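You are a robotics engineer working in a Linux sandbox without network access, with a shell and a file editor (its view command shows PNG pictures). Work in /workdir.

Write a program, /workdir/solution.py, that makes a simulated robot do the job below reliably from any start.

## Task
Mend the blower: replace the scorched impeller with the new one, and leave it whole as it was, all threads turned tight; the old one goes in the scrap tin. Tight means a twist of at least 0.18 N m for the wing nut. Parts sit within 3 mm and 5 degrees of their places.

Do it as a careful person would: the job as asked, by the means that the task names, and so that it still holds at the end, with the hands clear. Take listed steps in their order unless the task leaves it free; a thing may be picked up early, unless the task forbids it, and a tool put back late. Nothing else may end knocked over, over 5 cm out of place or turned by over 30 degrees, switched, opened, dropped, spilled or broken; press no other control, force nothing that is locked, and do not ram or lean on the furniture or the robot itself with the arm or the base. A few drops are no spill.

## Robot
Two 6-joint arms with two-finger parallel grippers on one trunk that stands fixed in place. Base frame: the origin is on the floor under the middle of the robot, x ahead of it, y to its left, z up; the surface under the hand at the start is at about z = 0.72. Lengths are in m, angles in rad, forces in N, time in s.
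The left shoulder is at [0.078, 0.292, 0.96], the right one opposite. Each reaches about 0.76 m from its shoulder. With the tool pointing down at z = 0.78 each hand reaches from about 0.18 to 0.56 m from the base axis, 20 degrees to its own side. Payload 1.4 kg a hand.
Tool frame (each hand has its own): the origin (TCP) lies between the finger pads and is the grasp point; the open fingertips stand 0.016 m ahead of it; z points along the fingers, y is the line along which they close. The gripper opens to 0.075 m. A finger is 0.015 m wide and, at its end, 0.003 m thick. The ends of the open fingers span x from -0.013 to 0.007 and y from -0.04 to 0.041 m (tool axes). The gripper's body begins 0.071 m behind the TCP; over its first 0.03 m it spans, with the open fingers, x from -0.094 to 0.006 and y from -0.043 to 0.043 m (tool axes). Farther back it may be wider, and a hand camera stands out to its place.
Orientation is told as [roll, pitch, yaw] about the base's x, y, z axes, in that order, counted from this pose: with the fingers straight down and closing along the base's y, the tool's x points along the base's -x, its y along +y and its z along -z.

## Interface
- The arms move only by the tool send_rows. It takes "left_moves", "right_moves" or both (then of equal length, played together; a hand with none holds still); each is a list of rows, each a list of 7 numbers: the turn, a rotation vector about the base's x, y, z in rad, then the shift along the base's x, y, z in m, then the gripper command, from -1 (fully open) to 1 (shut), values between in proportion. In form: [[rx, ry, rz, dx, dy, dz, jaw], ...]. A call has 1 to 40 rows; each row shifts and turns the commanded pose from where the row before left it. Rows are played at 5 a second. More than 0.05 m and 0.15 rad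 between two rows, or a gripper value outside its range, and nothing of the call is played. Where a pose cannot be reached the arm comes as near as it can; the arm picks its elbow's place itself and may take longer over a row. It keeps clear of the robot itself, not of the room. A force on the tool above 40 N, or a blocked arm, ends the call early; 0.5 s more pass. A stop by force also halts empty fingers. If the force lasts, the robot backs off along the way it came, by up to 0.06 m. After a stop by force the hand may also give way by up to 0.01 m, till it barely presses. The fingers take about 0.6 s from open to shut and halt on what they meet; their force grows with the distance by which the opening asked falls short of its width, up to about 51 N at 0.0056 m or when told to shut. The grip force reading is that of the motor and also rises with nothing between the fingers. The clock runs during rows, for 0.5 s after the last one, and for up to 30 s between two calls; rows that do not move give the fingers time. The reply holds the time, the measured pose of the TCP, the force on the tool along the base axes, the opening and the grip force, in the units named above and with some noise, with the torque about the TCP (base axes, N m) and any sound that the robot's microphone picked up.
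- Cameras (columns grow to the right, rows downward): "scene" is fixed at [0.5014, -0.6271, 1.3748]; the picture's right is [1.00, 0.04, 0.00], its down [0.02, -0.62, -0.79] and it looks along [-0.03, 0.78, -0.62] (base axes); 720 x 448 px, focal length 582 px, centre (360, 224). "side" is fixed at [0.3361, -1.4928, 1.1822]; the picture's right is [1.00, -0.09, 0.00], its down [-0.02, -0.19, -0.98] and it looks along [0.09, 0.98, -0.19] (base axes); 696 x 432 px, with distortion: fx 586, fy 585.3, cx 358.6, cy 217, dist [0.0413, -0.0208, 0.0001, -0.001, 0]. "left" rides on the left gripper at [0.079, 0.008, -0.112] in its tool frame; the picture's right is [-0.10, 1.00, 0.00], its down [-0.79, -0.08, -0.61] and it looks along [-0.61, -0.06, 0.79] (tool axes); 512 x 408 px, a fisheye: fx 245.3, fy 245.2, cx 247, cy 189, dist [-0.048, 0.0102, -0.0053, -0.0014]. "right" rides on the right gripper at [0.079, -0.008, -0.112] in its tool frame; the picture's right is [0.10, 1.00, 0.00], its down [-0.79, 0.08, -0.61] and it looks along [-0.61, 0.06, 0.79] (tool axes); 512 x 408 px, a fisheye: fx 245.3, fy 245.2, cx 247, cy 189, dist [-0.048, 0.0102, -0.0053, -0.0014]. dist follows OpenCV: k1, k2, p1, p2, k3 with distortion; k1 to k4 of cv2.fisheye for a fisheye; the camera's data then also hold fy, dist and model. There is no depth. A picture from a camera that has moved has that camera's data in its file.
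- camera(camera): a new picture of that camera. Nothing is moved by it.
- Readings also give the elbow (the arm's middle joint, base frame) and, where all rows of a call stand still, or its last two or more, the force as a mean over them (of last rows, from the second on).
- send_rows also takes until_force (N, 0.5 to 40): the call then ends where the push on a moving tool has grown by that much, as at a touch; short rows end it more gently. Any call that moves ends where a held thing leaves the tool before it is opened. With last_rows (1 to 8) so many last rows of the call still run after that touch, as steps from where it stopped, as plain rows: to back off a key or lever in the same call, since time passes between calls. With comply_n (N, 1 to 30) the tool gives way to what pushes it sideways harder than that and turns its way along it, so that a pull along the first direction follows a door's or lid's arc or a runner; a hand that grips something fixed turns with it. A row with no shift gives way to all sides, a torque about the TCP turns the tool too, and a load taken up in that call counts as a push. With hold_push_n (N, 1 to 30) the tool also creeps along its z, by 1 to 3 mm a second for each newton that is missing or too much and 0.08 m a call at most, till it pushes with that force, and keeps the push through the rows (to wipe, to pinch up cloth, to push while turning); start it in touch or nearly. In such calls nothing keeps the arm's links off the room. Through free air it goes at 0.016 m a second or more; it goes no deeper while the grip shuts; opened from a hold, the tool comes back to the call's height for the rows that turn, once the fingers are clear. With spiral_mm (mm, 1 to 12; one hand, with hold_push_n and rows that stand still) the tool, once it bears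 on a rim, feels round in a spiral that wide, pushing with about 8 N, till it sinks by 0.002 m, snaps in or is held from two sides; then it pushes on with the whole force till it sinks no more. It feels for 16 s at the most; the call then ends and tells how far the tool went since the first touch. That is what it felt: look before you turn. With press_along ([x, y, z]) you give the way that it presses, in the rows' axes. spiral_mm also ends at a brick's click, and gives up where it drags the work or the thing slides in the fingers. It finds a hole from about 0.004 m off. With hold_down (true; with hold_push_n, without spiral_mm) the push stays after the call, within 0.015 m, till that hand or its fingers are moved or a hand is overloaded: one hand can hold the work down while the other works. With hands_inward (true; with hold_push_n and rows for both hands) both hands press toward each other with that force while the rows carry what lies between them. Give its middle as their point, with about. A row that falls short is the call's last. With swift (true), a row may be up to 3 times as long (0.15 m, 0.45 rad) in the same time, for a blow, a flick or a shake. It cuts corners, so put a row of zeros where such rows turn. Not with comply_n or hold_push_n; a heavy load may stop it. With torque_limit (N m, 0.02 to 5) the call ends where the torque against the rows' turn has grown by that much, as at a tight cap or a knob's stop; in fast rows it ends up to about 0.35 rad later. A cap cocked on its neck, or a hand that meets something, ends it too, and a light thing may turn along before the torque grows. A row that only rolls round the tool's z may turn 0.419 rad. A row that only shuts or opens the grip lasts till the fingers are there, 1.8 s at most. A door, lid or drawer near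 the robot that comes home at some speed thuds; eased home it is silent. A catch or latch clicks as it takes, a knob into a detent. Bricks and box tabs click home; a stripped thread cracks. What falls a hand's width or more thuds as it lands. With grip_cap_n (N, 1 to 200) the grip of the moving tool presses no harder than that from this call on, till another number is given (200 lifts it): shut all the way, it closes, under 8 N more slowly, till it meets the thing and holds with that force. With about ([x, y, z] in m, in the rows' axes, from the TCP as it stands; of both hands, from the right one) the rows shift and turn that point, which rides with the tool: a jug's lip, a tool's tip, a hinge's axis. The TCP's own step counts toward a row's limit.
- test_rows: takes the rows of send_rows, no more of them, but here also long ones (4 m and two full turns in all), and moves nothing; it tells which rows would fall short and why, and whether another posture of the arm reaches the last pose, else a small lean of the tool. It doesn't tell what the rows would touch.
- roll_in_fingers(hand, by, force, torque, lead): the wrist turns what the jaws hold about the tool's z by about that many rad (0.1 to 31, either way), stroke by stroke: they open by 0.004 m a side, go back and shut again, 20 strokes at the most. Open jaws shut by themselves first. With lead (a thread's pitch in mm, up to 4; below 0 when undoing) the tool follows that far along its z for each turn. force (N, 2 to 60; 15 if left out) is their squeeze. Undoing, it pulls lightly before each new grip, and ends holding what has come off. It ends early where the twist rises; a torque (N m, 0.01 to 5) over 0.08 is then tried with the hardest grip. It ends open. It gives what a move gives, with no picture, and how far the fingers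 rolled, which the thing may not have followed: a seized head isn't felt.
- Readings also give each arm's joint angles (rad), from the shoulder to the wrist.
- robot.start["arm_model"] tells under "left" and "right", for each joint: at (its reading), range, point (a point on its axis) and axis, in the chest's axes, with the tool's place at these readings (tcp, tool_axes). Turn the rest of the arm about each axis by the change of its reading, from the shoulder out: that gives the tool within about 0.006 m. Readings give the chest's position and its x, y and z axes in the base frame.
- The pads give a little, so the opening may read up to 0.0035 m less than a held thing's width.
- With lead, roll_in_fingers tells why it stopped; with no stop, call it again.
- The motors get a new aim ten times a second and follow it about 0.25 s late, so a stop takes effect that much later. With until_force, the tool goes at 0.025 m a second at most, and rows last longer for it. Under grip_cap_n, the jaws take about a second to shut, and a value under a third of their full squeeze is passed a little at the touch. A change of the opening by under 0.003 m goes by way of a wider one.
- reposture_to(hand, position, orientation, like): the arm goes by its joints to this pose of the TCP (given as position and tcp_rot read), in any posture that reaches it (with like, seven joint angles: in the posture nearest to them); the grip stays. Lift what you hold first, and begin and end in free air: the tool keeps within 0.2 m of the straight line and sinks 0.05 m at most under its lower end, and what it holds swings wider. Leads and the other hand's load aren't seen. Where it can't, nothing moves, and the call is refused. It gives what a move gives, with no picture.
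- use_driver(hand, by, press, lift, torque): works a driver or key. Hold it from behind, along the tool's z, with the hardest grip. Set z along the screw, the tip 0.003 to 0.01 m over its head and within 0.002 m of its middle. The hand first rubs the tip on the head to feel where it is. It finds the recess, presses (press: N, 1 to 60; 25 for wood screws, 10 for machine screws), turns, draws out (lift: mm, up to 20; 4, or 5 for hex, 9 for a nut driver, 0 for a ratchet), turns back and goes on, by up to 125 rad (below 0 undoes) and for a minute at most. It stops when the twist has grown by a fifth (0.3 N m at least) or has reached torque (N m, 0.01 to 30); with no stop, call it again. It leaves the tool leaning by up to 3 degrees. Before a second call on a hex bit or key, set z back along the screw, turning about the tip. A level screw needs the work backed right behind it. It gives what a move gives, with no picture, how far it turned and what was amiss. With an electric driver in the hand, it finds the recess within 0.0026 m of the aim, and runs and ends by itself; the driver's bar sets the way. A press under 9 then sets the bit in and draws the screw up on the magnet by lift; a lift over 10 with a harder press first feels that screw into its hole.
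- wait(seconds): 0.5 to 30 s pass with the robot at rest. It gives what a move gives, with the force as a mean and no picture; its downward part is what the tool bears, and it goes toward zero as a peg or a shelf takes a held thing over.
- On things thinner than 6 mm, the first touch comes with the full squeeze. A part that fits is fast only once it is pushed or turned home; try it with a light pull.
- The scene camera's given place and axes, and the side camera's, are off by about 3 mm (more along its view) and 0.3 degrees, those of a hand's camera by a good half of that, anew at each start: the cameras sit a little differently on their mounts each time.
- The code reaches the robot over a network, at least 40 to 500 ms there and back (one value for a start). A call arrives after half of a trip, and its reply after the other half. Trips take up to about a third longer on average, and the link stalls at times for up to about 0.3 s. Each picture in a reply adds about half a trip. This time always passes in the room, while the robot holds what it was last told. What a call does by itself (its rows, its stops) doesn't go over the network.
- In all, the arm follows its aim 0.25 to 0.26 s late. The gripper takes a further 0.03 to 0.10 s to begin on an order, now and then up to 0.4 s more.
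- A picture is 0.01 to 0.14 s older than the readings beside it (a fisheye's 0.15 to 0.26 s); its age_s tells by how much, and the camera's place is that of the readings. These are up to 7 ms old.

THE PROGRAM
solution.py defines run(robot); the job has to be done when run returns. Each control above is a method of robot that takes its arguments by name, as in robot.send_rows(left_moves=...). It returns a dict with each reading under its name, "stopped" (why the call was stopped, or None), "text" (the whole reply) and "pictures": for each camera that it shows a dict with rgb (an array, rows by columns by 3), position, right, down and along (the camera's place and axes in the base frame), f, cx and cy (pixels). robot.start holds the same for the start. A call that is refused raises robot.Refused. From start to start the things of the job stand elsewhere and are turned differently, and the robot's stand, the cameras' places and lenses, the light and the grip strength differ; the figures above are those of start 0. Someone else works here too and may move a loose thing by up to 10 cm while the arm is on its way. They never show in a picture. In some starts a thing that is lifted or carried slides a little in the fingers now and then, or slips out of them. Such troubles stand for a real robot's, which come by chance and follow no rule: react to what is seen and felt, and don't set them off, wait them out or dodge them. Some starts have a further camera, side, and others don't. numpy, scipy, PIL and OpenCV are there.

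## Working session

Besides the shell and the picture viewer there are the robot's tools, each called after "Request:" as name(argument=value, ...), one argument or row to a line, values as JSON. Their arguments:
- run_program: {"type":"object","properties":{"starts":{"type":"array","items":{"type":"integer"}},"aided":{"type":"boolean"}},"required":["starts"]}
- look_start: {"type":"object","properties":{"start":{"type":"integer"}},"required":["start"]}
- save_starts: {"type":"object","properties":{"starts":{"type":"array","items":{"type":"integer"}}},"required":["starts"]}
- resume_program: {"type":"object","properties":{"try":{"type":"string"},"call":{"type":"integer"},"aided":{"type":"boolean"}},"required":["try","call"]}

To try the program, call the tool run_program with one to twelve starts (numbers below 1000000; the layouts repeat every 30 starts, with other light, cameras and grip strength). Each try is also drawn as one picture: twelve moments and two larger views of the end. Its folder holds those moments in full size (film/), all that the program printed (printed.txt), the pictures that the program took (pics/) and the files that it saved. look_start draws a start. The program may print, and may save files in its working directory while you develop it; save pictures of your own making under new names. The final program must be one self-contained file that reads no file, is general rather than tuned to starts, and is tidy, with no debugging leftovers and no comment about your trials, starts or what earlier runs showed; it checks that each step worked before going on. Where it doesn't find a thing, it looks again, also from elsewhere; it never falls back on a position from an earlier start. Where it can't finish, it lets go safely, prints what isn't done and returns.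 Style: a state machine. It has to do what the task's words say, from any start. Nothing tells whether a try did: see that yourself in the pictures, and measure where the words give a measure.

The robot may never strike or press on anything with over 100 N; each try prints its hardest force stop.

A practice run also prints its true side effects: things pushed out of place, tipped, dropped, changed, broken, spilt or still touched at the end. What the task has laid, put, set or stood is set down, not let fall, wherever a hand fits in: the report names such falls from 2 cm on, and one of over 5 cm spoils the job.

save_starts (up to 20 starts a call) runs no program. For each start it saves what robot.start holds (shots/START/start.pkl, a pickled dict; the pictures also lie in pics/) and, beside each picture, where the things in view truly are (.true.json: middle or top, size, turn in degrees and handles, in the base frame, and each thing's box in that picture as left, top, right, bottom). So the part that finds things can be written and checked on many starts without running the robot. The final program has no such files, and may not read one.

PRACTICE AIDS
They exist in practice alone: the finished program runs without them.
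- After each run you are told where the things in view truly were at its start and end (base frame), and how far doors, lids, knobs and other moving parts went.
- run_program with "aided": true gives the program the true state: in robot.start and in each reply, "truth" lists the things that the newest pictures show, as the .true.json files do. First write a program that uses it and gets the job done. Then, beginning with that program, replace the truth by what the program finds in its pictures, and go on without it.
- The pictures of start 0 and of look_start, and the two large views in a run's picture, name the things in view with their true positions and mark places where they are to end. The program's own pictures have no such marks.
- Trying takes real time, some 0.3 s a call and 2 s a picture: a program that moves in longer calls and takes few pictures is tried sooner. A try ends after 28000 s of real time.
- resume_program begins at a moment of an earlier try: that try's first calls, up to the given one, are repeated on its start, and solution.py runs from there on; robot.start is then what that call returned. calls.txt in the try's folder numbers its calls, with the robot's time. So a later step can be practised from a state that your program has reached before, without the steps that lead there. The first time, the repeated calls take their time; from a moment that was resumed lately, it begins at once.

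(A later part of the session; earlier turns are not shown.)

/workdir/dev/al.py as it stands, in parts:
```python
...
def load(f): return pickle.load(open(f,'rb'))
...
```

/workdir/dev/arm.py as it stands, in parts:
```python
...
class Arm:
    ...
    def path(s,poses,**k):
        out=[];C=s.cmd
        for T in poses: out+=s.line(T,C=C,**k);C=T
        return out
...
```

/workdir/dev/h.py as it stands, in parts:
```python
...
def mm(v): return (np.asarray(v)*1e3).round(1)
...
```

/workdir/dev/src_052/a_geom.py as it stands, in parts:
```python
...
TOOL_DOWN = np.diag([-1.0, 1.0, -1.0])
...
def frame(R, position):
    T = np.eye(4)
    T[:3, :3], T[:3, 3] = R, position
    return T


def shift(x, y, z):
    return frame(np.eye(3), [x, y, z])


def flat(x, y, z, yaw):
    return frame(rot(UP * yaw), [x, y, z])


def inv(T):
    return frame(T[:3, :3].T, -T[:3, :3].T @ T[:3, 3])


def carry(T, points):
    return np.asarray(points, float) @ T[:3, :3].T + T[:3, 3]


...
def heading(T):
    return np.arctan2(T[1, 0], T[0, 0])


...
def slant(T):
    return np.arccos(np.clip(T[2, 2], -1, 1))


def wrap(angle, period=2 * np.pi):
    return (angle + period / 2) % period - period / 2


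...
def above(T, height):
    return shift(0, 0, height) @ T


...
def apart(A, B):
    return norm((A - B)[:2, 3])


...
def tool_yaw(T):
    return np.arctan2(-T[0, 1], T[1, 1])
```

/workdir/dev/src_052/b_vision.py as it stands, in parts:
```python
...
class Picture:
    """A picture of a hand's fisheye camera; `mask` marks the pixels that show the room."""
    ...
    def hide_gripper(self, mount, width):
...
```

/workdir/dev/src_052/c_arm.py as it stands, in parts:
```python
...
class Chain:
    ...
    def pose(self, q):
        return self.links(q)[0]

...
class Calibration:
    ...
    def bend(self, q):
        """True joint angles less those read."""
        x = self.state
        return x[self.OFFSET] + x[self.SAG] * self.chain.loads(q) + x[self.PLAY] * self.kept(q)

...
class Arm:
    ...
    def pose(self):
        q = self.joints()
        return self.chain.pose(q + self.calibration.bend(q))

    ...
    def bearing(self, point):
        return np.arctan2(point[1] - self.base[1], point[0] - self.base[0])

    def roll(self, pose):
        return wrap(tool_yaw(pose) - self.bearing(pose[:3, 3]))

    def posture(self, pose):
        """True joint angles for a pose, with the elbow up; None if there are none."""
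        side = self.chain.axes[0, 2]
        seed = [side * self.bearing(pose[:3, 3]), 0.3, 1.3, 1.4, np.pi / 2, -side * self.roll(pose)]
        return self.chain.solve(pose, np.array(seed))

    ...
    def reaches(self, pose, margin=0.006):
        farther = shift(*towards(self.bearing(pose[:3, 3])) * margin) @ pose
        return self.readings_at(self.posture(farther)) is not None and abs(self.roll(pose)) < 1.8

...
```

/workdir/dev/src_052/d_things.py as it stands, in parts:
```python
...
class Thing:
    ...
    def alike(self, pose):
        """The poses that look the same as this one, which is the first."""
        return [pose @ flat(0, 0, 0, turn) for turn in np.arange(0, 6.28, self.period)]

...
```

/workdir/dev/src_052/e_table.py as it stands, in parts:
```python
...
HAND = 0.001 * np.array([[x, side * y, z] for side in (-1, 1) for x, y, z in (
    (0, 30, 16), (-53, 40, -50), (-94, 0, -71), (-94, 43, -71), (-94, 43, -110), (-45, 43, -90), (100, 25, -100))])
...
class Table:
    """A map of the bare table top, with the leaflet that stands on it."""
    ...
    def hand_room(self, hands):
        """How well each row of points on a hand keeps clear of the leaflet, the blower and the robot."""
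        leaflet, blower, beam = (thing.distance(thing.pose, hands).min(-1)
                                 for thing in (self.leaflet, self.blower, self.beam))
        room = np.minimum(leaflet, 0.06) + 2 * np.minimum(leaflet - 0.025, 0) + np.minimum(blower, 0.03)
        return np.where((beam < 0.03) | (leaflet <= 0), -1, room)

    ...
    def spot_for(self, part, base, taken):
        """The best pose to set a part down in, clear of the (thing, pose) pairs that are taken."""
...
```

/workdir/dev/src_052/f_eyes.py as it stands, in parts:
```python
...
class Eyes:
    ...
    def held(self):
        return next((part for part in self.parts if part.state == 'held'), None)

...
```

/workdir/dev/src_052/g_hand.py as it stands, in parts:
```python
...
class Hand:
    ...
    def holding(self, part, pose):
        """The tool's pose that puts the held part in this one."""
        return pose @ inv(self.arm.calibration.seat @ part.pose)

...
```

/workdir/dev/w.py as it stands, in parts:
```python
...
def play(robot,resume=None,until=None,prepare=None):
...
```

```bash
cd /workdir; cat src/c_arm.py; cat dev/w.py dev/build.py; sed -n 1,5p runs/052_start106/calls.txt; tail -30 runs/052_start106/calls.txt | cut -c1-200
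```

```text
# ---------------------------------------------------------------- an arm's kinematics and their errors

JOINTS = [0, 1, 3, 4, 5, 6]


class Chain:
    """The six moving joints of one arm, as its motors see them."""

    def __init__(self, start, hand):
        model = start['arm_model'][hand]
        chest = frame(np.array(start['chest axes']).T, start['chest position'])
        self.zero = np.array(model['at'])[JOINTS]
        self.limits = np.array(model['range'])[JOINTS].T
        self.points = carry(chest, model['point'])[JOINTS]
        axes = np.array(model['axis'])[JOINTS] @ chest[:3, :3].T
        self.axes = axes / np.linalg.norm(axes, axis=1, keepdims=True)
        self.tool = frame(orthonormal(chest[:3, :3] @ np.array(model['tool_axes']).T), carry(chest, model['tcp']))

    def links(self, q):
        """The tool's pose, and each joint's axis and a point on it."""
        R, p, axes, points = np.eye(3), np.zeros(3), [], []
        for axis, point, angle in zip(self.axes, self.points, q - self.zero):
            axes.append(R @ axis)
            points.append(R @ point + p)
            R = R @ rot(axis * angle)
            p = points[-1] - R @ point
        return frame(R, p) @ self.tool, np.array(axes), np.array(points)

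    def pose(self, q):
        return self.links(q)[0]

    def jacobian(self, q):
        T, axes, points = self.links(q)
        return T, np.vstack([axes.T, cross(axes, T[:3, 3] - points).T])

    def solve(self, goal, q):
        """Joint angles for a pose, from a seed; None if there are none nearby."""
        for _ in range(30):
            T, J = self.jacobian(q)
            miss = np.r_[rotvec(goal[:3, :3] @ T[:3, :3].T), goal[:3, 3] - T[:3, 3]]
            if abs(miss).max() < 1e-5:
                return q
            step = np.linalg.solve(J.T @ J + 1e-6 * np.eye(6), J.T @ miss)
            q = q + step * min(1, 0.4 / abs(step).max())
        return None

    def loads(self, q):
        """Rough gravity torques at the joints."""
        T, axes, points = self.links(q)
        centres = np.array([points[1:3].mean(0), points[2:4].mean(0), points[3:5].mean(0), points[5],
                            carry(T, [-0.035, 0, -0.1])])
        weights = -9.8 * np.array([1.2, 1.0, 0.45, 0.4, 0.9]) * (np.arange(5) + 2 > np.arange(6)[:, None])
        levers = np.einsum('jm,jmk->jk', weights, centres[None] - points[:, None])
        return (cross(levers, UP) * axes).sum(1)


class Calibration:
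    """A Kalman filter for where an arm truly is, fed by its camera's views of the blower.

    Its state: joint offsets, sag under load, play (which fades as the arm moves on), the
    camera's seat on the hand, and the blower's pose.
    """

    OFFSET, SAG, PLAY, SEAT, BLOWER = (slice(6 * i, 6 * i + 6) for i in range(5))
    PLAY_SPREAD = np.array([2, 2, 2, 4, 5, 5]) / 1000

    def __init__(self, chain, mount):
        self.chain, self.mount = chain, mount
        self.origin, self.seen_from = np.eye(4), chain.zero
        self.forget()

    def forget(self):
        self.state = np.zeros(30)
        self.spread = np.diag(np.r_[[0.025] * 6, 0, 0.002, 0.003, 0.012, 0.02, 0.02, self.PLAY_SPREAD,
                                    [0.003] * 3, 0.0012, 0.0012, 0.002, np.zeros(6)] ** 2)

    def place_blower(self, pose, distance, angle):
        self.origin = pose
        self.state[self.BLOWER] = self.spread[self.BLOWER] = self.spread[:, self.BLOWER] = 0
        self.spread[self.BLOWER, self.BLOWER] = np.diag(np.r_[1e-4, 1e-4, angle, distance, distance, 1e-3] ** 2)

    @property
    def blower(self):
        return self.origin @ exp6(self.state[self.BLOWER])

    @property
    def seat(self):
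        return self.mount @ exp6(self.state[self.SEAT])

    def kept(self, q):
        return np.exp(-abs(q - self.seen_from).max() / 0.6)

    def bend(self, q):
        """True joint angles less those read."""
        x = self.state
        return x[self.OFFSET] + x[self.SAG] * self.chain.loads(q) + x[self.PLAY] * self.kept(q)

    def move_to(self, q):
        kept = 0.9 * self.kept(q)
        self.state[self.PLAY] *= kept
        self.spread[self.PLAY] *= kept
        self.spread[:, self.PLAY] *= kept
        self.spread[self.PLAY, self.PLAY] += np.diag((1 - kept ** 2) * self.PLAY_SPREAD ** 2)
        self.spread[self.BLOWER, self.BLOWER] += np.diag([0, 0, 5e-4, 5e-5, 5e-5, 0]) ** 2
        self.seen_from = q

    def tool(self, state):
        """The tool in the blower's axes."""
        q = self.seen_from
        true = q + state[self.OFFSET] + state[self.SAG] * self.chain.loads(q) + state[self.PLAY]
        return inv(self.origin @ exp6(state[self.BLOWER])) @ self.chain.pose(true)

    def view(self, state):
        """The blower in the camera's axes."""
        return inv(self.tool(state) @ self.mount @ exp6(state[self.SEAT]))

    def observe(self, fitter, reach):
        """Fits the blower's edges and takes the result in; returns the share that fits, or 0 if too few do."""
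        expected = self.view(self.state)
        J = np.array([log6(inv(expected) @ self.view(self.state + d)) for d in np.eye(30) * 1e-5]).T / 1e-5
        spread = J @ self.spread @ J.T + np.eye(6) * 1e-8
        T, information, good, seen = fitter.fit(expected, spread, reach)
        if good < max(30, 0.33 * seen):
            return 0
        weight = np.linalg.inv(spread)
        gain = self.spread @ J.T @ weight
        for _ in range(3):
            self.state = self.state + gain @ log6(inv(self.view(self.state)) @ T)
        self.spread = self.spread - gain @ (spread - np.linalg.inv(information + weight)) @ gain.T
        return good / seen

    def feel(self, point, height):
        """Takes in that a point of the tool touches the blower at this height."""
        now, *moved = [carry(self.tool(self.state + d), point)[2] for d in np.eye(31, 30, -1) * 1e-5]
        slope = (np.array(moved) - now) / 1e-5
        gain = self.spread @ slope / (slope @ self.spread @ slope + 0.0003 ** 2)
        self.state = self.state + gain * (height - now)
        self.spread = self.spread - np.outer(gain, slope @ self.spread)


# ---------------------------------------------------------------- moving an arm

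class Trouble(Exception):
    """A step did not work."""


class Slip(Trouble):
    """The fingers have lost their hold."""


class Link:
    """The robot, with its newest readings."""

    def __init__(self, robot):
        self.robot, self.readings = robot, robot.start
        self.gains = colour_gains(np.float32(robot.start['pictures']['left']['rgb']))
        self.heard = ''

    def call(self, name, **arguments):
        try:
            reply = getattr(self.robot, name)(**arguments)
        except self.robot.Refused as refusal:
            raise Trouble(f'the robot refused: {refusal}') from None
        if 'left_position' in reply:
            self.readings = reply
        self.heard += str(reply.get('heard', ''))
        return reply

    def picture(self, camera):
        return Picture(self.call('camera', camera=camera)['pictures'][camera], self.gains)


def jaw_for(width):
    return float(np.clip(1 - 2 * width / 0.075, -1, 1))


def easing(steps):
    """Shares of a way of so many full steps, slowing down toward its end."""
    shares = np.cumsum([1.0] * max(1, int(np.ceil(steps - 0.6))) + [0.45, 0.15])
    return shares / shares[-1]


class Friction:
    """A Kalman filter for how far the joints trail their commands, fed by free moves.

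    Its state: the error of the command that is kept track of (a turn and a shift), each
    joint's steady lag, and its drag, which counts along the way that it has last moved.
    """

    ERROR = np.array([3, 3, 3, 1, 1, 1]) / 1000
    NOISE = np.array([3, 4, 6, 5, 4, 4]) / 1000

    def __init__(self):
        self.state = np.r_[np.zeros(6), 0, -4, -3, 0, 0, 0, 3.5, 12.5, 7, 5.5, 5.5, 6] / 1000
        self.spread = np.diag(np.r_[np.zeros(6), [0.002] * 12] ** 2)

    def unsettle(self, amount):
        self.spread[:6, :6] += np.diag((amount * self.ERROR) ** 2)

    @staticmethod
    def shares(loads):
        """The shoulder's drag grows with its load."""
        return np.array([1, 0.4 + 0.06 * loads[1], 1, 1, 1, 1])

    def lag_and_drag(self, loads):
        return self.state[6:12], np.maximum(self.state[12:], 0.001) * self.shares(loads)

    def learn(self, trailing, jacobian, loads, way, moved):
        """Takes in how far the joints that have moved trail; returns the tracked command's error."""
        self.spread += np.diag(np.r_[0.3 * self.ERROR, [0.0003] * 6, [0.00015] * 6] ** 2)
        H = np.hstack([np.linalg.inv(jacobian), np.eye(6), np.diag(way * self.shares(loads))])[moved]
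        spread = H @ self.spread @ H.T + np.diag(self.NOISE[moved] ** 2)
        gain, most = self.spread @ H.T @ np.linalg.inv(spread), 2.5 * np.sqrt(np.diag(spread))
        state = self.state + gain @ np.clip(trailing[moved] - H @ self.state, -most, most)
        self.state, self.spread = np.r_[np.zeros(6), state[6:]], self.spread - gain @ H @ self.spread
        return state[:6]


class Arm:
    """Moves one arm through true poses, adding to each command what friction takes away."""

    def __init__(self, link, hand):
        self.link, self.hand = link, hand
        start = link.robot.start
        self.chain = Chain(start, hand)
        self.base = self.chain.points[0] * [1, 1, 0]
        self.calibration = Calibration(self.chain, inv(self.read_pose()) @ Picture(start['pictures'][hand]).pose)
        self.friction, self.jaw = Friction(), jaw_for(self.read('width'))
        self.start_over(2)

    def start_over(self, doubt):
        """Takes the robot's command to be where the arm is, as it is after a stop."""
        self.command, self.commanded, self.goal = self.read_pose(), self.joints(), self.pose()
        self.way = np.zeros(6)
        self.friction.unsettle(doubt)

    def read(self, name):
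        return self.link.readings[f'{self.hand}_{name}']

    def read_pose(self):
        roll, pitch, yaw = self.read('tcp_rot')
        return frame(rot(UP * yaw) @ rot([0, pitch, 0]) @ rot([roll, 0, 0]) @ TOOL_DOWN, self.read('position'))

    def joints(self):
        coarse = np.array(self.read('joint angles'))[JOINTS]
        fine = self.chain.solve(self.read_pose(), coarse)
        return coarse if fine is None else fine

    def pose(self):
        q = self.joints()
        return self.chain.pose(q + self.calibration.bend(q))

    def miss(self):
        return self.pose()[:3, 3] - self.goal[:3, 3]

    def bearing(self, point):
        return np.arctan2(point[1] - self.base[1], point[0] - self.base[0])

    def roll(self, pose):
        return wrap(tool_yaw(pose) - self.bearing(pose[:3, 3]))

    def posture(self, pose):
        """True joint angles for a pose, with the elbow up; None if there are none."""
        side = self.chain.axes[0, 2]
        seed = [side * self.bearing(pose[:3, 3]), 0.3, 1.3, 1.4, np.pi / 2, -side * self.roll(pose)]
        return self.chain.solve(pose, np.array(seed))

    def readings_at(self, true):
        """The joint readings that go with true angles; None if the joints cannot go there."""
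        if true is None:
            return None
        q = true - self.calibration.bend(true - self.calibration.bend(true))
        low, high = self.chain.limits
        return q if (q > low + 0.015).all() and (q < high - 0.015).all() and q[2] > 0.36 else None

    def reaches(self, pose, margin=0.006):
        farther = shift(*towards(self.bearing(pose[:3, 3])) * margin) @ pose
        return self.readings_at(self.posture(farther)) is not None and abs(self.roll(pose)) < 1.8

    def nearest(self, pose, margin=0.003):
        """The pose, moved straight toward or away from the shoulder till it is in reach."""
        way = towards(self.bearing(pose[:3, 3])) * (-1 if apart(pose, shift(*self.base)) > 0.28 else 1)
        poses = (shift(*way * length) @ pose for length in 0.25 * np.linspace(0, 1, 16) ** 2)
        return next((pose for pose in poses if self.reaches(pose, margin)), pose)

    def look(self):
        """A picture whose pose is the camera's true one, as far as that is known."""
        picture = self.link.picture(self.hand)
        self.calibration.move_to(self.joints())
        picture.hide_gripper(self.calibration.seat, self.read('width'))
        picture.pose = self.camera()
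        return picture

    def camera(self):
        return self.pose() @ self.calibration.seat

    def aim_at(self, pose):
        q = self.readings_at(self.posture(pose))
        if q is None:
            raise Trouble(f'a pose is out of the {self.hand} arm\'s reach')
        return q

    def follow(self, steps, learn=False, **options):
        """Plays poses; a number among them is a jaw opening, taken up while the tool stands still."""
        aims = [self.aim_at(step) if np.ndim(step) else None for step in steps]
        rows, resting, travel = [], self.joints(), np.zeros(6)
        for step, q in zip(steps, aims):
            if q is None:
                self.jaw = jaw_for(step)
                rows.append([0.0] * 6 + [self.jaw])
                continue
            lag, drag = self.friction.lag_and_drag(self.chain.loads(q))
            moves = abs(q - resting) > 0.0007
            self.way = np.where(moves, np.sign(q - resting), self.way)
            travel, resting = travel + abs(q - resting) * moves, np.where(moves, q, resting)
            slack = np.clip(self.commanded - resting - lag, -drag, drag)
            self.commanded = resting + lag + np.where(travel > 0, self.way * drag, slack)
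            rows += self.rows_to(self.chain.pose(self.commanded), options.get('swift'))
            self.goal = step
        stopped = self.send(rows, **options)
        if learn and travel.max() > 0.02:
            self.learn(travel > 0.02)
        return stopped

    def send(self, rows, **options):
        """Sends rows; returns whether the torque limit, if there is one, has ended them."""
        for i in range(0, len(rows), 40):
            reply = self.link.call('send_rows', **{f'{self.hand}_moves': rows[i:i + 40]}, **options)
            fault = reply['stopped'] or next((key for key in reply if 'out of reach' in key), None)
            if fault:
                self.start_over(8 if 'reach' in fault else 3)
                if 'torque_limit' in options and 'torque' in fault:
                    return True
                raise (Slip if 'left the tool' in fault else Trouble)(f'the {self.hand} arm was stopped: {fault}')
        return False

    def rows_to(self, command, swift=False):
        """Rows from the last command to this one, rounded as the robot rounds them."""
        spin, way = rotvec(command[:3, :3] @ self.command[:3, :3].T), command[:3, 3] - self.command[:3, 3]
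        parts = int(max(norm(way) / 0.049, norm(spin) / 0.148) / (3 if swift else 1)) + 1
        row = np.round(np.r_[spin, way] / parts, 4)
        self.command = frame(rot(row[:3] * parts) @ self.command[:3, :3], self.command[:3, 3] + row[3:] * parts)
        return [row.tolist() + [self.jaw]] * parts

    def learn(self, moved):
        q = self.joints()
        jacobian = self.chain.jacobian(q)[1]
        error = self.friction.learn(self.commanded - q, jacobian, self.chain.loads(q), self.way, moved)
        self.command = frame(rot(-error[:3]) @ self.command[:3, :3], self.command[:3, 3] - error[3:])
        self.commanded = self.commanded - np.linalg.solve(jacobian, error)

    def shut(self):
        """Closes the fingers; returns their opening."""
        with suppress(Slip):
            self.follow([0.0], grip_cap_n=45)
        return self.read('width')

    def glide(self, start, goal, step):
        """Poses on a straight line, turning the way that the joints allow."""
        begin, end = self.posture(start), self.posture(goal)
        if begin is None or end is None:
            raise Trouble(f'a pose is out of the {self.hand} arm\'s reach')
        way = goal[:3, 3] - start[:3, 3]
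        turn = max(abs(end - begin)[3:].max(), norm(rotvec(goal[:3, :3] @ start[:3, :3].T)))
        poses = [frame(self.chain.pose(begin + s * (end - begin))[:3, :3], start[:3, 3] + s * way)
                 for s in easing(max(norm(way) / step, turn / 0.13))]
        return [self.nearest(pose, 0) for pose in poses[:-1]] + [goal]

    def go(self, *goals, step=0.035, learn=True, **options):
        """Straight moves through the goals, which may include jaw openings."""
        steps, here = [], self.pose()
        for goal in goals:
            if np.ndim(goal):
                steps, here = steps + self.glide(here, goal, step), goal
            else:
                steps.append(goal)
        self.follow(steps + [here], learn, **options)

    def travel(self, goal, height):
        """Goes to a goal; unless that is close by, with the fingertips at this height or more on the way."""
        here, way = self.pose(), []
        if apart(here, goal) > 0.03 or abs(self.roll(here) - self.roll(goal)) > 0.5:
            rises = [(pose, height - carry(pose, TIP)[2]) for pose in (here, goal)]
            way = [self.nearest(above(pose, rise)) for pose, rise in rises if rise > 0.003]
        self.go(*way, goal)

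    def stretch(self, pose):
        """How far the arm is stretched out, from 0 to 1; the more, the softer it is and the coarser its steps."""
        return ramp(apart(pose, shift(*self.base)), 0.4, 0.51)

    def settle(self, goal):
        """Small corrections in free air, till the tool is as near to the goal as friction allows."""
        q, self.goal, within = self.aim_at(goal), goal, 0.0013 + 0.0008 * self.stretch(goal)
        levers = np.maximum(np.linalg.norm(self.chain.jacobian(q)[1][3:], axis=0), 0.1)
        (lag, drag), spent = self.friction.lag_and_drag(self.chain.loads(q)), 0.0
        for _ in range(7):
            miss = norm(self.miss())
            if miss < within or spent > 0.016:
                break
            short, spent = q - self.joints(), spent + min(miss, 0.005)
            moves, way = abs(short) * levers > 0.3 * within, np.sign(short)
            onward = self.commanded + short * min(1, 0.005 / miss) + way * 0.0005
            back = q + lag + way * drag * 0.7
            self.commanded = np.where(moves, np.where(way == self.way, onward, back), self.commanded)
            self.way = np.where(moves, way, self.way)
            self.send(self.rows_to(self.chain.pose(self.commanded)) + [[0.0] * 6 + [self.jaw]])

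    def descend(self, goal, depth=0.008):
        """Feels down to a goal and past it; returns how far above it the tool met something, or None."""
        height = level = self.pose()[2, 3] - goal[2, 3]
        track, lag, stall = [(level, height)], 0.0, 0.0055 + 0.003 * self.stretch(goal)
        while height > -depth:
            level -= 0.003 if lag > 0.002 else np.clip(level + 0.003, 0.004, 0.012)
            self.go(above(goal, level), step=0.006, learn=False)
            height = self.pose()[2, 3] - goal[2, 3]
            lag = height - level
            stalled = any(asked - level > stall and got - height < 0.002 for asked, got in track)
            if lag > 0.015 or (lag > 0.004 and stalled) or apart(self.pose(), goal) > stall + 0.002:
                return height
            track.append((level, height))
        return None
# dev wrapper: logging, checkpoints, resume
from h import *
import h,traceback,functools
G={'n':0,'truth':[],'job':None}
def out(*a): print(f"[{G['n']} {G['job'].link.readings['time_s']:.0f}]",*a)
def tr(name): return [t for t in G['truth'] if t['name']==name]
NAMES={'fan cover':'blue fan cover','new impeller':'impeller'}
def wrapm(cls,name,after):
    f=getattr(cls,name)
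    @functools.wraps(f)
    def g(self,*a,**k):
        r=f(self,*a,**k)
        try: after(self,r,*a,**k)
        except Exception: traceback.print_exc(file=sys.stdout)
        return r
    setattr(cls,name,g)
def called(link,r,name,**k):
    G['n']+=1
    if 'truth' in r and name=='camera' and k['camera']=='left': G['truth']=r['truth']
    x=[l for l in r['text'].split('\n') if l.strip() and not l.startswith(('left_','right_','chest','time','left joints','right joints'))]
    if name!='camera' and (x or r['stopped']): out('   >',[y[:110] for y in x] or r['stopped'],'M',r['left_moment'],'w',r['left_width'])
    if 'right_moves' in k and 'grip_cap_n' in k: out('   right grip',r['right_width'],r['right_grip_force'],mm(G['job'].helper.arm.miss()),r['right_contact_force'],r['left_contact_force'])
    elif 'grip_cap_n' in k: out('   grip',r['left_width'],r['left_grip_force'],'miss',mm(G['job'].arm.miss()),'tipB',tipB())
    if name=='camera' and k['camera']=='left':
        p=r['pictures']['left'];G['last']=({a:b for a,b in p.items() if a!='rgb'},np.asarray(p['rgb']))
def shot(job,tag):
    for c in('scene','right'):
        cv2.imwrite(f"{tag}_{G['n']}_{c}.png",np.asarray(job.link.call('camera',camera=c)['pictures'][c]['rgb'])[...,2::-1])
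def tipB():
    j=G['job']
    return mm(carry(inv(j.arm.calibration.blower)@j.arm.pose(),TIP))
def trueB():
    if 'B' not in G:
        t=tr('blue fan cover')
        if not t: return None
        G['B']=flat(*t[0]['centre'][:2],.72,rad(t[0]['yaw']))
    j=G['job'];B=G['B']
    return B if np.cos(heading(B)-heading(j.arm.calibration.blower))>0 else B@flat(0,0,0,np.pi)
def versus(part):
    j=G['job'];B=trueB();ts=tr(NAMES.get(part.name,part.name))
    if B is None or not ts or part.pose is None: return ''
    E=inv(j.arm.calibration.blower)@j.eyes.where(part);Ts=[(inv(B)@tpose(t),t) for t in ts];T,t=min(Ts,key=lambda x:apart(x[0],E))
    if part is j.eyes.guard and slant(E)>.1: E=frame(E[:3,:3],carry(E,.0105*UP));T=frame(T[:3,:3],carry(inv(B),t['centre']))
    return f"true {mm(T[:3,3])} yaw {np.degrees(heading(T)):.0f} tilt {t.get('tilt')} err {mm((E-T)[:3,3])} {np.degrees(wrap(heading(E)-heading(T),part.period)):.0f}deg slant {np.degrees(slant(E)):.1f}"
def looked(e,p):
    part=e.held();meta,rgb=G['last'];d=os.path.join('looks');os.makedirs(d,exist_ok=True)
    pickle.dump(dict(meta=meta,png=cv2.imencode('.png',rgb)[1],gains=e.arm.link.gains,pose=p.pose,tool=e.arm.pose(),seat=e.calibration.seat,width=e.arm.read('width'),B=e.calibration.blower,truth=G['truth'],parts=[(x.name,x.state,x.pose) for x in e.parts+[e.tin]]),open(f"{d}/{G['n']}.pkl",'wb'))
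    if part: L=e.calibration.seat@part.pose;out('   held',part.name,'grip pt',mm(carry(L,part.grip.height*UP)),'ytilt',np.degrees(L[1,2]).round(1),versus(part))
wrapm(Link,'call',called);wrapm(Eyes,'look',looked)
wrapm(Eyes,'find',lambda e,r,t:out('   find',t.name,t.state,mm(r),versus(t)))
wrapm(Arm,'descend',lambda a,r,*x:out('   met',None if r is None else mm(r),'miss',mm(a.miss()),'F',a.read('contact_force')))
wrapm(Spanner,'comes_free',lambda s,r:out('   free',r))
wrapm(Spanner,'turn',lambda s,r,nut,angle,*a,**k:out('   turn',round(np.degrees(angle)),r,'z',mm(nut.pose[2,3]) if nut.state=='fitted' else '','Mz',s.arm.read('moment')[2],'miss',mm(s.arm.miss()),'w',s.arm.read('width'),'trim',mm(s.trim),'M',s.arm.read('moment')[:2],'F',s.arm.read('contact_force'),'tip',tipB(),'yawB',round(np.degrees(wrap(tool_yaw(s.arm.pose())-heading(s.eyes.blower.pose),np.pi)))))
def nut_truth(nut):
    j=G['job'];c=(trueB()@nut.home)[:3,3];t=min(tr('wing nut'),key=lambda t:norm(c-t['centre']));b=tr('blue fan cover')
    return t['centre'][2],round(np.degrees(wrap(rad(t['yaw']-b[0]['yaw'])))) if b else None
wrapm(Spanner,'grip',lambda s,r,nut,way:G['truth'] and out('   NUT',*nut_truth(nut)))
wrapm(Eyes,'survey',lambda e,r:[out('   spot',p.name,mm(p.spot[:2,3]),round(np.degrees(heading(p.spot)))) for p in e.parts if p.spot is not None])
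wrapm(Eyes,'seek',lambda e,r,t,*a:out('   seek',t.name,getattr(t,'upturned',0),versus(t)))
wrapm(Eyes,'landing',lambda e,r,p,t,m:out('   landing',t.upturned,round(r[0]),len(p)))
wrapm(Arm,'shut',lambda a,r:(a.hand=='right' or G['job'].helper.holds()) and shot(G['job'],'shut'))
_aloft=h.aloft
def aloft2(ps,pose):
    r=_aloft(ps,pose);j=G['job'];out('   aloft',len(ps),mm(carry(r,.0105*UP)-Helper.MEETING),np.degrees(rotvec((inv(pose)@r)[:3,:3])).round(),'' if j.eyes.guard.upturned else versus(j.eyes.guard));return r
h.aloft=aloft2
_look=Arm.look
def armlook(a):
    p=_look(a);j=G['job']
    if a.hand=='right' or j.helper.holds():
        os.makedirs('aloft',exist_ok=True);pickle.dump(dict(picture=p,hand=a.hand,upturned=j.eyes.guard.upturned,pose=shift(*j.helper.aim-j.helper.MEETING)@j.helper.guard_pose if a.hand=='right' else j.eyes.guard.pose,tool=a.pose()),open(f"aloft/{G['n']}.pkl",'wb'))
    return p
Arm.look=armlook
_obs=Calibration.observe
def observe(c,fitter,reach):
    j=G['job'];t0=tipB();f=fitter.fit
    def spy(e,sp,*a,**k):
        fitter.res=f(e,sp,*a,**k);r=log6(inv(e)@fitter.res.pose);fitter.chi=r@np.linalg.solve(sp,r);return fitter.res
    fitter.fit=spy;ok=_obs(c,fitter,reach);d=tipB()-t0
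    if not ok or abs(d).max()>2 or fitter.chi>25: out('   see',ok,int(fitter.res.good),fitter.res.seen,'chi',round(fitter.chi),'tip',tipB(),'corr',d.round(1))
    return ok
Calibration.observe=observe
_feel=Calibration.feel
def feel(c,*a): t0=tipB();_feel(c,*a);out('   feel corr',(tipB()-t0).round(1),'seat',mm(c.state[c.SEAT]))
Calibration.feel=feel
Link.__getstate__=lambda s:{k:v for k,v in s.__dict__.items() if k!='robot'}
def play(robot,resume=None,until=None,prepare=None):
    sys.stdout=open('out.txt','w',1)
    if resume:
        job,g=pickle.load(open(resume,'rb'));G.update(g);job.link.robot=robot
        if 'left_position' in robot.start: job.link.readings=robot.start
    else: job=Job(robot)
    G['job']=job
    if prepare: prepare(job)
    loop(job,until)
def loop(job,until):
    try:
        while job.state:
            s=job.state.__name__;out(s.upper(),*((job.steps[0][0].name,job.steps[0][1]) if job.steps else ()),len(job.steps))
            os.makedirs('ck',exist_ok=True);pickle.dump((job,{k:v for k,v in G.items() if k in('n','B','truth')}),open(f"ck/{G['n']}.pkl",'wb'))
            if until and until(job): break
            job.advance()
    except Exception: traceback.print_exc(file=sys.stdout)
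    out('END cpu',round(time.process_time()))
_send=Arm.send
def send(a,rows,**o):
    q0=a.joints();c=a.commanded.copy();goal=a.goal.copy();way=a.way.copy();tr_=a.friction.state[6:].reshape(2,6).T.copy()
    try: return _send(a,rows,**o)
    finally:
        if a.hand=='left':
            with open('sends.pkl','ab') as f: pickle.dump(dict(n=G['n'],who=[x.name for x in traceback.extract_stack()[-5:-1]],rows=len(rows),q0=q0,c=c,q=a.joints(),goal=goal,pose=a.pose(),way=way,trail=tr_,F=a.read('contact_force'),M=a.read('moment'),w=a.read('width'),g=a.read('grip_force')),f)
Arm.send=send
# build.py final|dev
import sys,glob
if sys.argv[1]=='dev':
    open('/workdir/solution.py','w').write("import sys\nsys.path.insert(0,'/workdir/dev')\nimport w\ndef run(robot): w.play(robot)\n")
else:
    open('/workdir/solution.py','w').write(open('/workdir/src/0_head.txt').read()+''.join(open(f).read() for f in sorted(glob.glob('/workdir/src/[a-y]_*.py'))))
1 2.6 s send_rows
2 5.7 s send_rows
3 6.1 s camera
4 8.5 s send_rows
5 8.9 s camera
268 478.3 s camera
269 481.7 s send_rows
270 482.1 s camera
271 487.0 s send_rows
272 487.4 s camera
273 489.6 s send_rows
274 491.5 s send_rows
275 494.5 s send_rows
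276 494.9 s camera
277 498.3 s send_rows
278 498.8 s camera
279 503.6 s send_rows
280 504.0 s camera
281 506.2 s send_rows
282 508.1 s send_rows
283 510.0 s send_rows
284 511.9 s send_rows
285 513.7 s send_rows
286 515.6 s send_rows
287 517.5 s send_rows
288 519.5 s send_rows
289 521.4 s send_rows
290 523.3 s send_rows
291 525.2 s send_rows
292 527.4 s send_rows
293 528.7 s send_rows
294 530.0 s send_rows
295 531.6 s send_rows
296 533.3 s send_rows
297 537.2 s send_rows
```

```bash
cd /workdir; cat dev/h.py | head -20; cat > solution.py <<'E'
import sys
sys.path.insert(0,'/workdir/dev')
import w
def run(robot): w.play(robot, until=lambda j: j.failures>0 or len(j.steps)<9)
E
```

```text
import sys,pickle,os,time,glob
src=''.join(open(f).read() for f in sorted(glob.glob('/workdir/src/[a-y]_*.py')))
_f=f'/tmp/built.py'
exec(compile(src,_f,'exec'))
try: open(_f,'w').write(src)
except Exception: pass
np.set_printoptions(suppress=True,linewidth=220,precision=4)
rad=np.radians
def mm(v): return (np.asarray(v)*1e3).round(1)
def tpose(t):
    if 'top' in t: return flat(*t['top'][:2],.72,rad(t['yaw']))
    return flat(*t['centre'][:2],t['foot_top_z'][0],rad(t['yaw']))
```

Request:
run_program(
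  starts=[106],
  aided=false,
)

```text
start 106: the program ran to its end; ended at 697 s after 378 calls; force stops 0; side effects: none; picture: runs/053_start106/film.png
truly, at the start (base frame, m): blower body middle [0.426, 0.038, 0.762], turned -41.0 degrees; blue fan cover middle [0.414, 0.024, 0.799], turned -41.0 degrees; finger guard middle [0.414, 0.024, 0.804], turned -41.0 degrees; impeller middle [0.354, 0.346, 0.745], turned 50.0 degrees; wing nut middle [0.359, 0.071, 0.805], turned -41.0 degrees; wing nut middle [0.468, -0.023, 0.805], turned -41.0 degrees; scorched impeller middle [0.414, 0.024, 0.787], turned -41.0 degrees; scrap tin top [0.666, -0.044, 0.724], turned -45.0 degrees; spares board middle [0.337, 0.265, 0.724], turned -33.0 degrees; leaflet middle [0.692, 0.194, 0.853], turned -49.0 degrees; scrap tin middle [0.666, -0.044, 0.737], turned -45.0 degrees
truly, at the end (base frame, m): blower body middle [0.426, 0.038, 0.762], turned -41.0 degrees; blue fan cover middle [0.414, 0.024, 0.799], turned -41.0 degrees; finger guard middle [0.413, 0.024, 0.804], turned -41.0 degrees; impeller middle [0.354, 0.346, 0.745], turned 50.0 degrees; wing nut middle [0.282, 0.62, 0.729], turned 56.0 degrees; wing nut middle [0.459, 0.192, 0.729], turned -15.0 degrees; scorched impeller middle [0.414, 0.024, 0.787], turned -41.0 degrees; scrap tin top [0.666, -0.044, 0.724], turned -45.0 degrees; spares board middle [0.337, 0.265, 0.724], turned -33.0 degrees
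```

```bash
cd /workdir; cp dev/final_052.py solution.py; grep -v "turn \|grip \|   see\|   >" runs/053_start106/out.txt | cut -c1-200; ls runs/053_start106/ck; cat src/d_things.py | sed -n 1,200p | grep -n "Grip\|def make_\|class " 
```

```text
[0 0] MAKE_ROOM wing nut on the table 10
[1 3] CALIBRATE wing nut on the table 10
[31 65]    met 5.0 miss [ 0.2 -0.7  9.8] F [-1.3, -1.1, 7.9]
[32 65]    feel corr [-0.8 -0.1 -4.3] seat [-4.6  3.1  2.1  0.   1.7 -6.5]
[33 68] SURVEY wing nut on the table 10
[49 100]    spot fan cover [370. 500.] -57
[49 100]    spot finger guard [350. 680.] -37
[49 100]    spot wing nut [290. 620.] 54
[49 100]    spot wing nut [470. 190.] -15
[49 100] TAKE wing nut on the table 10
[218 396]    free False
[228 414]    free False
[238 430]    free False
[246 444]    free True
[248 446] DELIVER wing nut on the table 10
[256 462]    met 0.5 miss [-0.6  0.5  9.5] F [-4.6, 1.5, 8.4]
[259 467] CHECK wing nut on the table 10
[260 467]    find wing nut loose 1.1 
[260 467] STEP_DONE wing nut on the table 10
Done: the wing nut is on the table.
[260 467] TAKE wing nut on the table 9
[358 659]    free False
[366 675]    free True
[368 677] DELIVER wing nut on the table 9
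[374 692]    met 2.6 miss [-1.2  0.1  5.6] F [-1.8, -2.0, 5.8]
[377 697] CHECK wing nut on the table 9
[378 697]    find wing nut loose 1.1 
[378 697] STEP_DONE wing nut on the table 9
Done: the wing nut is on the table.
[378 697] TAKE finger guard on the table 8
[378 697] END cpu 33
0.pkl
1.pkl
248.pkl
259.pkl
260.pkl
33.pkl
368.pkl
377.pkl
378.pkl
49.pkl
8:Grip = namedtuple('Grip', 'turn height ledge width opening askews offset', defaults=[(0,), 0])
9:Grip.__doc__ = """The hand's yaw and the fingertips' height on a part, the height of a face that they can feel
14:class Thing:
37:class Part(Thing):
50:class Guard(Part):
65:            self.grip = Grip(0, 0.011, None, 0.022, 0.042, (0, np.pi), 0.066)
68:            self.grip = Grip(np.pi / 2, 0.0045, strap, 0.0577, 0.075)
73:def make_blower():
82:def make_tin():
87:def make_nut(side):
93:                Grip(0, 0.0022, 0, 0.013, 0.034, (0, -0.25, 0.25, -0.45, 0.45)), tops)
96:def make_cover():
100:                Grip(np.pi / 2, 0.006, 0.004, 0.0514, 0.072))
103:def make_impeller(name, colour, edge, ledge):
106:    return Part(name, shapes, colour, np.pi / 4, shift(0, 0, 0.047), Grip(0, 0.027, ledge, 0.0142, 0.04))
```

```bash
cd /workdir/dev; ls ../runs/052_start106/pics/*_left.json | tr '\n' ' ' | sed 's/[^ ]*pics.//g;s/_left.json//g'; echo; cat ../runs/052_start106/pics/036_left.json; echo; sed -n 1,60p ../src/d_things.py; grep -n "class Picture" -A22 ../src/b_vision.py; cat stub_ck.py port.py; sed -n 25,52p ../runs/052_start106/calls.txt | tr '\n' ';'
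```

```text
000 004 006 009 011 014 016 019 021 024 027 029 033 036 041 045 047 050 052 055 057 060 063 067 070 072 079 088 098 106 114 122 130 138 146 157 164 173 182 190 204 212 219 227 235 242 250 257 267 277 286 297 300 302 305 309 311 313 317 320 322 
{"position": [0.2855, 0.116, 0.903], "right": [0.7366, 0.676, 0.0202], "down": [0.3986, -0.458, 0.7946], "along": [0.5464, -0.5772, -0.6068], "f": 245.3, "cx": 247.0, "cy": 189.0, "fy": 245.2, "dist": [-0.048, 0.0102, -0.0053, -0.0014], "model": "fisheye", "age_s": 0.182}


# ---------------------------------------------------------------- the things of the job

TABLE = 0.72
STUD, STUD_TOP, SHAFT_TOP, FREE_NUT, PITCH = 0.072, 0.084, 0.062, 0.082, 0.001

Grip = namedtuple('Grip', 'turn height ledge width opening askews offset', defaults=[(0,), 0])
Grip.__doc__ = """The hand's yaw and the fingertips' height on a part, the height of a face that they can feel
for (or None), the part's width there, the opening to come with, what may be added to the yaw, and how far
along the part the fingers go."""


class Thing:
    """What a thing looks like: shapes to fit, and bodies that show in its colour from afar."""

    def __init__(self, name, shapes, colour, period, bodies=None):
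        self.name, self.shapes, self.colour, self.period = name, shapes, colour, period
        self.bodies = bodies or [shape.corners for shape in shapes if shape.colour]
        self.corners = np.vstack([shape.corners for shape in shapes])
        self.half = abs(self.corners).max(0)
        self.state, self.pose, self.may_tilt = 'loose', None, False

    def alike(self, pose):
        """The poses that look the same as this one, which is the first."""
        return [pose @ flat(0, 0, 0, turn) for turn in np.arange(0, 6.28, self.period)]

    def distance(self, pose, points):
        """How far points are from the box that holds the thing in this pose."""
        return np.linalg.norm(np.maximum(abs(carry(inv(pose), points)) - self.half, 0), axis=-1)

    def same_way(self, pose, other):
        """The pose that looks like the one, and is turned most like the other."""
        return max(self.alike(pose), key=lambda pose: np.cos(heading(pose) - heading(other)))


class Part(Thing):
    """A thing that is handled.

    Its pose counts from the blower while it is 'fitted', from the camera while it is 'held',
    and from the base while it is 'loose'.
    """

    def __init__(self, name, shapes, colour, period, home, grip, bodies=None):
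        super().__init__(name, shapes, colour, period, bodies)
        self.home, self.grip, self.may_tilt = home, grip, colour != 'grey'
        self.state, self.pose, self.spot, self.upturned = 'fitted', home, None, False


class Guard(Part):
    """The finger guard; on its back it looks different, and is gripped by an end of its strap."""

    HEIGHT = 0.021

    def __init__(self, upturned=False):
        super().__init__('finger guard', [Box(0, self.HEIGHT, 0.084, 0.029)], 'grey', np.pi, shift(0, 0, 0.074), None)
        self.lay(upturned)

    def lay(self, upturned):
        self.upturned, strap = upturned, self.HEIGHT if upturned else 0.002
72:class Picture:
73-    """A picture of a hand's fisheye camera; `mask` marks the pixels that show the room."""
74-
75-    def __init__(self, data, gains=1):
76-        axes = np.array([data['right'], data['down'], data['along']], float).T
77-        self.pose = frame(orthonormal(axes), data['position'])
78-        self.focal = np.array([data['f'], data.get('fy', data['f'])])
79-        self.centre = np.array([data['cx'], data['cy']]) - 0.5
80-        self.k = np.array(data['dist'], float)
81-        self.rgb = np.asarray(data['rgb'], np.float32)[..., :3] * gains
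82-        v, u = np.indices(self.rgb.shape[:2])
83-        self.mask = np.float32(np.hypot(u - self.centre[0], v - self.centre[1]) < 245)
84-        self.mask[:3] = self.mask[-3:] = self.mask[:, :3] = self.mask[:, -3:] = 0
85-
86-    def pixels(self, points):
87-        """Where points, given in the camera's axes, show."""
88-        r = np.hypot(points[..., 0], points[..., 1]) + 1e-12
89-        t = np.minimum(np.arctan2(r, points[..., 2]), 1.4)
90-        k, s = self.k, t * t
91-        scale = t * (1 + s * (k[0] + s * (k[1] + s * (k[2] + s * k[3])))) / r
92-        return points[..., :2] * scale[..., None] * self.focal + self.centre
93-
94-    def from_above(self, grid):
import sys,os
sys.path.insert(0,'/workdir/dev')
import port
CK={35:('028_start35',434),36:('028_start36',309),41:('028_start41',505),30:('028_start30',420),37:('028_start37',311),39:('028_start39',327)}
def run(robot):
    run,ck=CK[int(os.getcwd().split('start')[-1].split('/')[0])]
    port.play(robot,run,ck,lambda job:len(job.steps)<8 or job.failures>3)
# resumes an older checkpoint with today's classes: port.play(robot, run, ck, start, until)
import w
from w import *
class Shim:
    def __init__(s,robot,start): s.__dict__.update(robot=robot,start=start)
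    def __getattr__(s,k): return getattr(s.robot,k)
def play(robot,run,ck,until=None,prepare=None):
    sys.stdout=open('out.txt','w',1)
    start=pickle.load(open(f"/workdir/shots/{run.split('start')[1]}/start.pkl",'rb'))
    old,g=pickle.load(open(f'/workdir/runs/{run}/ck/{ck}.pkl','rb'));G.update(g)
    job=Job(Shim(robot,start));job.link.readings=robot.start if 'left_position' in robot.start else old.link.readings
    for k in('calibration','friction','command','commanded','goal','way','jaw'): setattr(job.arm,k,getattr(old.arm,k))
    job.helper.arm.start_over(2);job.helper.arm.jaw=-1
    e,o=job.eyes,old.eyes;e.calibration=job.arm.calibration
    for a,b in zip(e.parts+[e.tin,e.blower],o.parts+[o.tin,o.blower]):
        a.state,a.pose=b.state,b.pose
        if hasattr(b,'spot'): a.spot=b.spot
    e.table=o.table;e.table.blower=e.blower;job.hand.width=old.hand.width
    job.steps=job.steps[-len(old.steps):];job.prepared=True;job.failures=old.failures;job.state=getattr(job,old.state.__name__)
    G['job']=job
    if prepare: prepare(job)
    w.loop(job,until)
25 55.5 s send_rows;26 55.9 s camera;27 57.9 s send_rows;28 58.3 s camera;29 60.5 s send_rows;30 62.2 s send_rows;31 64.1 s send_rows;32 64.6 s camera;33 66.6 s send_rows;34 70.5 s send_rows;35 71.0 s camera;36 73.5 s send_rows;37 74.0 s camera;38 77.0 s send_rows;39 77.4 s camera;40 79.9 s send_rows;41 80.4 s camera;42 82.7 s send_rows;43 83.1 s camera;44 85.5 s send_rows;45 85.9 s camera;46 92.4 s send_rows;47 92.8 s camera;48 98.8 s send_rows;49 99.3 s camera;50 110.6 s send_rows;51 114.3 s send_rows;52 114.8 s camera;
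```

```bash
cd /workdir/dev; cat > r106.py <<'E'
from h import *
import json
from PIL import Image
job,g=pickle.load(open('../runs/053_start106/ck/248.pkl','rb'))
arm,eyes,hand=job.arm,job.eyes,job.hand;cal=arm.calibration
D='../runs/052_start106/pics/'
ids=sorted(int(f[-13:-10]) for f in glob.glob(D+'*_left.json'))
def pic(i):
    d=json.load(open(D+f'{i:03d}_left.json'));d['rgb']=np.array(Image.open(D+f'{i:03d}_left.png'));p=Picture(d,job.link.gains)
    tool=p.pose@inv(cal.mount);q=arm.posture(tool);true=arm.chain.pose(q+cal.bend(q));p.hide_gripper(cal.seat,.02);p.pose=true@cal.seat;return p,true
for i in ids[11:]:
    p,t=pic(i);print(i,mm(t[:3,3]),'roll',round(arm.roll(t),2),'lean',round(slant(t@frame(TOOL_DOWN.T,0)),2))
E
python r106.py
```

```text
29 [411.2  29.2 853.6] roll 0.04 lean 0.01
33 [361.8  34.  837.7] roll 0.05 lean 0.3
36 [363.5  32.7 819.5] roll 0.03 lean 0.3
41 [364.5  33.3 812.8] roll 0.02 lean 0.3
45 [ 279.2  198.1 1009.7] roll 0.02 lean 0.35
47 [ 229.8  132.  1008.9] roll 0.0 lean 0.38
50 [ 300.6  281.4 1010.1] roll 0.01 lean 0.29
52 [ 293.3  363.3 1008.9] roll 0.0 lean 0.25
55 [ 245.3  457.3 1009.4] roll 0.01 lean 0.2
57 [ 163.4  520.3 1009.9] roll 0.01 lean 0.15
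60 [378.8  57.4 978.4] roll -1.3 lean 0.09
63 [378.1  54.3 978.6] roll 1.3 lean 0.1
67 [474.7 -25.3 865.6] roll -0.05 lean 0.4
70 [474.7 -22.1 836.1] roll -0.06 lean 0.39
72 [474.6 -22.6 816.4] roll -0.06 lean 0.39
79 [476.5 -20.8 817.1] roll -0.06 lean 0.39
88 [482.3 -23.2 824.2] roll -0.8 lean 0.39
98 [480.7 -19.2 818.5] roll -0.8 lean 0.39
106 [480.3 -19.7 822.4] roll -0.81 lean 0.39
114 [481.5 -20.6 819.2] roll -0.81 lean 0.39
122 [479.7 -20.  822.4] roll -0.8 lean 0.39
130 [480.1 -20.4 819. ] roll -0.8 lean 0.39
138 [479.8 -19.3 822.2] roll -0.81 lean 0.39
146 [480.2 -18.8 819.6] roll -0.8 lean 0.4
157 [480.3 -19.7 823.5] roll -0.81 lean 0.39
164 [480.7 -19.4 819.9] roll -0.81 lean 0.4
173 [480.3 -21.4 823.6] roll -0.8 lean 0.4
182 [479.9 -18.1 820.1] roll -0.81 lean 0.39
190 [478.9 -19.8 822.6] roll -0.8 lean 0.4
204 [479.6 -18.6 821.5] roll -0.81 lean 0.39
212 [480.1 -17.7 822.7] roll -0.81 lean 0.39
219 [480.3 -18.7 820.7] roll -0.81 lean 0.39
227 [480.4 -18.3 822.8] roll -0.81 lean 0.39
235 [478.9 -19.1 821.4] roll -0.81 lean 0.39
242 [479.1 -19.8 822.1] roll -0.8 lean 0.4
250 [479.7 -18.6 821.7] roll -0.81 lean 0.39
257 [479.2 -18.5 822.6] roll -0.81 lean 0.39
267 [480.3 -16.9 823.5] roll -0.81 lean 0.4
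277 [479.2 -15.3 823. ] roll -0.82 lean 0.38
286 [479.6 -16.7 822.9] roll -0.82 lean 0.39
297 [472.6 -27.4 851.5] roll 0.8 lean 0.39
300 [408.2  34.8 886.2] roll 0.0 lean 0.2
302 [410.2  35.9 886.7] roll -0.91 lean 0.2
305 [407.4  33.5 885.5] roll 0.9 lean 0.2
309 [408.3  35.7 884.5] roll -0.0 lean 0.2
311 [410.8  34.4 885.9] roll -0.9 lean 0.2
313 [407.3  32.9 885.9] roll 0.9 lean 0.2
317 [408.3  35.8 886.5] roll -0.0 lean 0.2
320 [410.8  34.8 888. ] roll -0.91 lean 0.2
322 [407.1  32.5 887.3] roll 0.9 lean 0.2
```

```bash
cd /workdir/dev; sed -i '/^for i in ids\[11/,$d' r106.py; cat >> r106.py <<'E'
def setup():
    eyes.table=Table([pic(i)[0] for i in (45,47,50,52,55,57,60,63)],eyes.blower)
    for p in eyes.parts: p.spot=None
    for p in (eyes.cover,eyes.guard,*eyes.nuts): eyes.spot_for(p)
if __name__=='__main__':
    print('leaflet was',mm(eyes.table.leaflet.pose[:3,3]),np.degrees(heading(eyes.table.leaflet.pose)));setup()
    print('leaflet',mm(eyes.table.leaflet.pose[:3,3]),np.degrees(heading(eyes.table.leaflet.pose)))
    nut=eyes.held();print(eyes.nuts.index(nut),'grip yaw',np.degrees(tool_yaw(hand.holding(nut,np.eye(4)))))
    for p in (eyes.cover,eyes.guard,*eyes.nuts): print(p.name,mm(p.spot[:2,3]),round(np.degrees(heading(p.spot))),'r',apart(p.spot,shift(*arm.base)).round(3),'roll',round(wrap(heading(p.spot)-arm.bearing(p.spot[:3,3])),2))
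    p0=nut.pose.copy()
    for a in (0,np.pi/2-.05,np.pi/2+.05):
        nut.pose=p0@flat(0,0,0,a-wrap(tool_yaw(hand.holding(nut,np.eye(4))),np.pi)*-1*0);y=wrap(tool_yaw(hand.holding(nut,np.eye(4))),np.pi)
        spot=nut.spot@flat(0,0,0,-y/2)
        print('grip',round(np.degrees(y)))
        for al in nut.alike(spot):
            gl=hand.holding(nut,al);print('  roll',round(arm.roll(gl),2),arm.reaches(gl),arm.reaches(above(gl,.03),0),eyes.table.hand_room(carry(gl,HAND)[None]).round(3),arm.posture(gl))
        nut.pose=p0
    print(arm.chain.limits)
E
python r106.py
```

```text
leaflet was [720.2 189.7 833. ] -48.000000000000036
leaflet [720.2 194.7 833. ] -48.000000000000036
1 grip yaw 2.9933008525789153e-07Traceback (most recent call last):
  File "/workdir/dev/r106.py", line 19, in <module>
    for p in (eyes.cover,eyes.guard,*eyes.nuts): print(p.name,mm(p.spot[:2,3]),round(np.degrees(heading(p.spot))),'r',apart(p.spot,shift(*arm.base)).round(3),'roll',round(wrap(heading(p.spot)-arm.bearing(p.spot[:3,3])),2))
                                                                                                                      ^^^^^^^^^^^^^^^^^^^^^^^^^^^^^^^^^^^^
AttributeError: 'float' object has no attribute 'round'
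```

```bash
cd /workdir/dev; sed -i 's/apart(p.spot,shift(\*arm.base)).round(3)/round(apart(p.spot,shift(*arm.base)),3)/' r106.py; python r106.py
```

```text
leaflet was [720.2 189.7 833. ] -48.000000000000036
leaflet [720.2 194.7 833. ] -48.000000000000036
1 grip yaw 2.9933008525789153e-07
fan cover [370. 500.] -57 r 0.369 roll -1.57
finger guard [350. 680.] -37 r 0.478 roll -1.57
wing nut [470. 190.] -15 r 0.424 roll 0.0
wing nut [290. 620.] 54 r 0.394 roll 0.0
grip 0
  roll 0.0 True True [0.09] [-0.9479  0.6375  2.0628  0.0499  1.5714 -0.0001]
  roll 3.14 False False [0.09] [-0.9484  0.9703  1.3955  1.1671  1.5703  3.141 ]
grip -87
  roll -0.77 True True [0.09] [-1.0032  0.6714  1.9785  0.2156  1.2898 -0.7764]
  roll 2.39 False False [0.09] [-0.8989  0.9185  1.4892  1.0372  1.8219  2.4689]
grip 87
  roll -2.39 False False [0.09] [-0.9978  0.9179  1.4904  1.0359  1.3188 -2.4697]
  roll 0.77 True True [0.09] [-0.8927  0.6719  1.9774  0.2171  1.8527  0.7763]
[[-2.5831 -1.5359  0.0349 -1.5359  0.0349 -2.0595]
 [ 3.0194  2.0595  3.0543  1.5359  3.1067  2.0595]]
```

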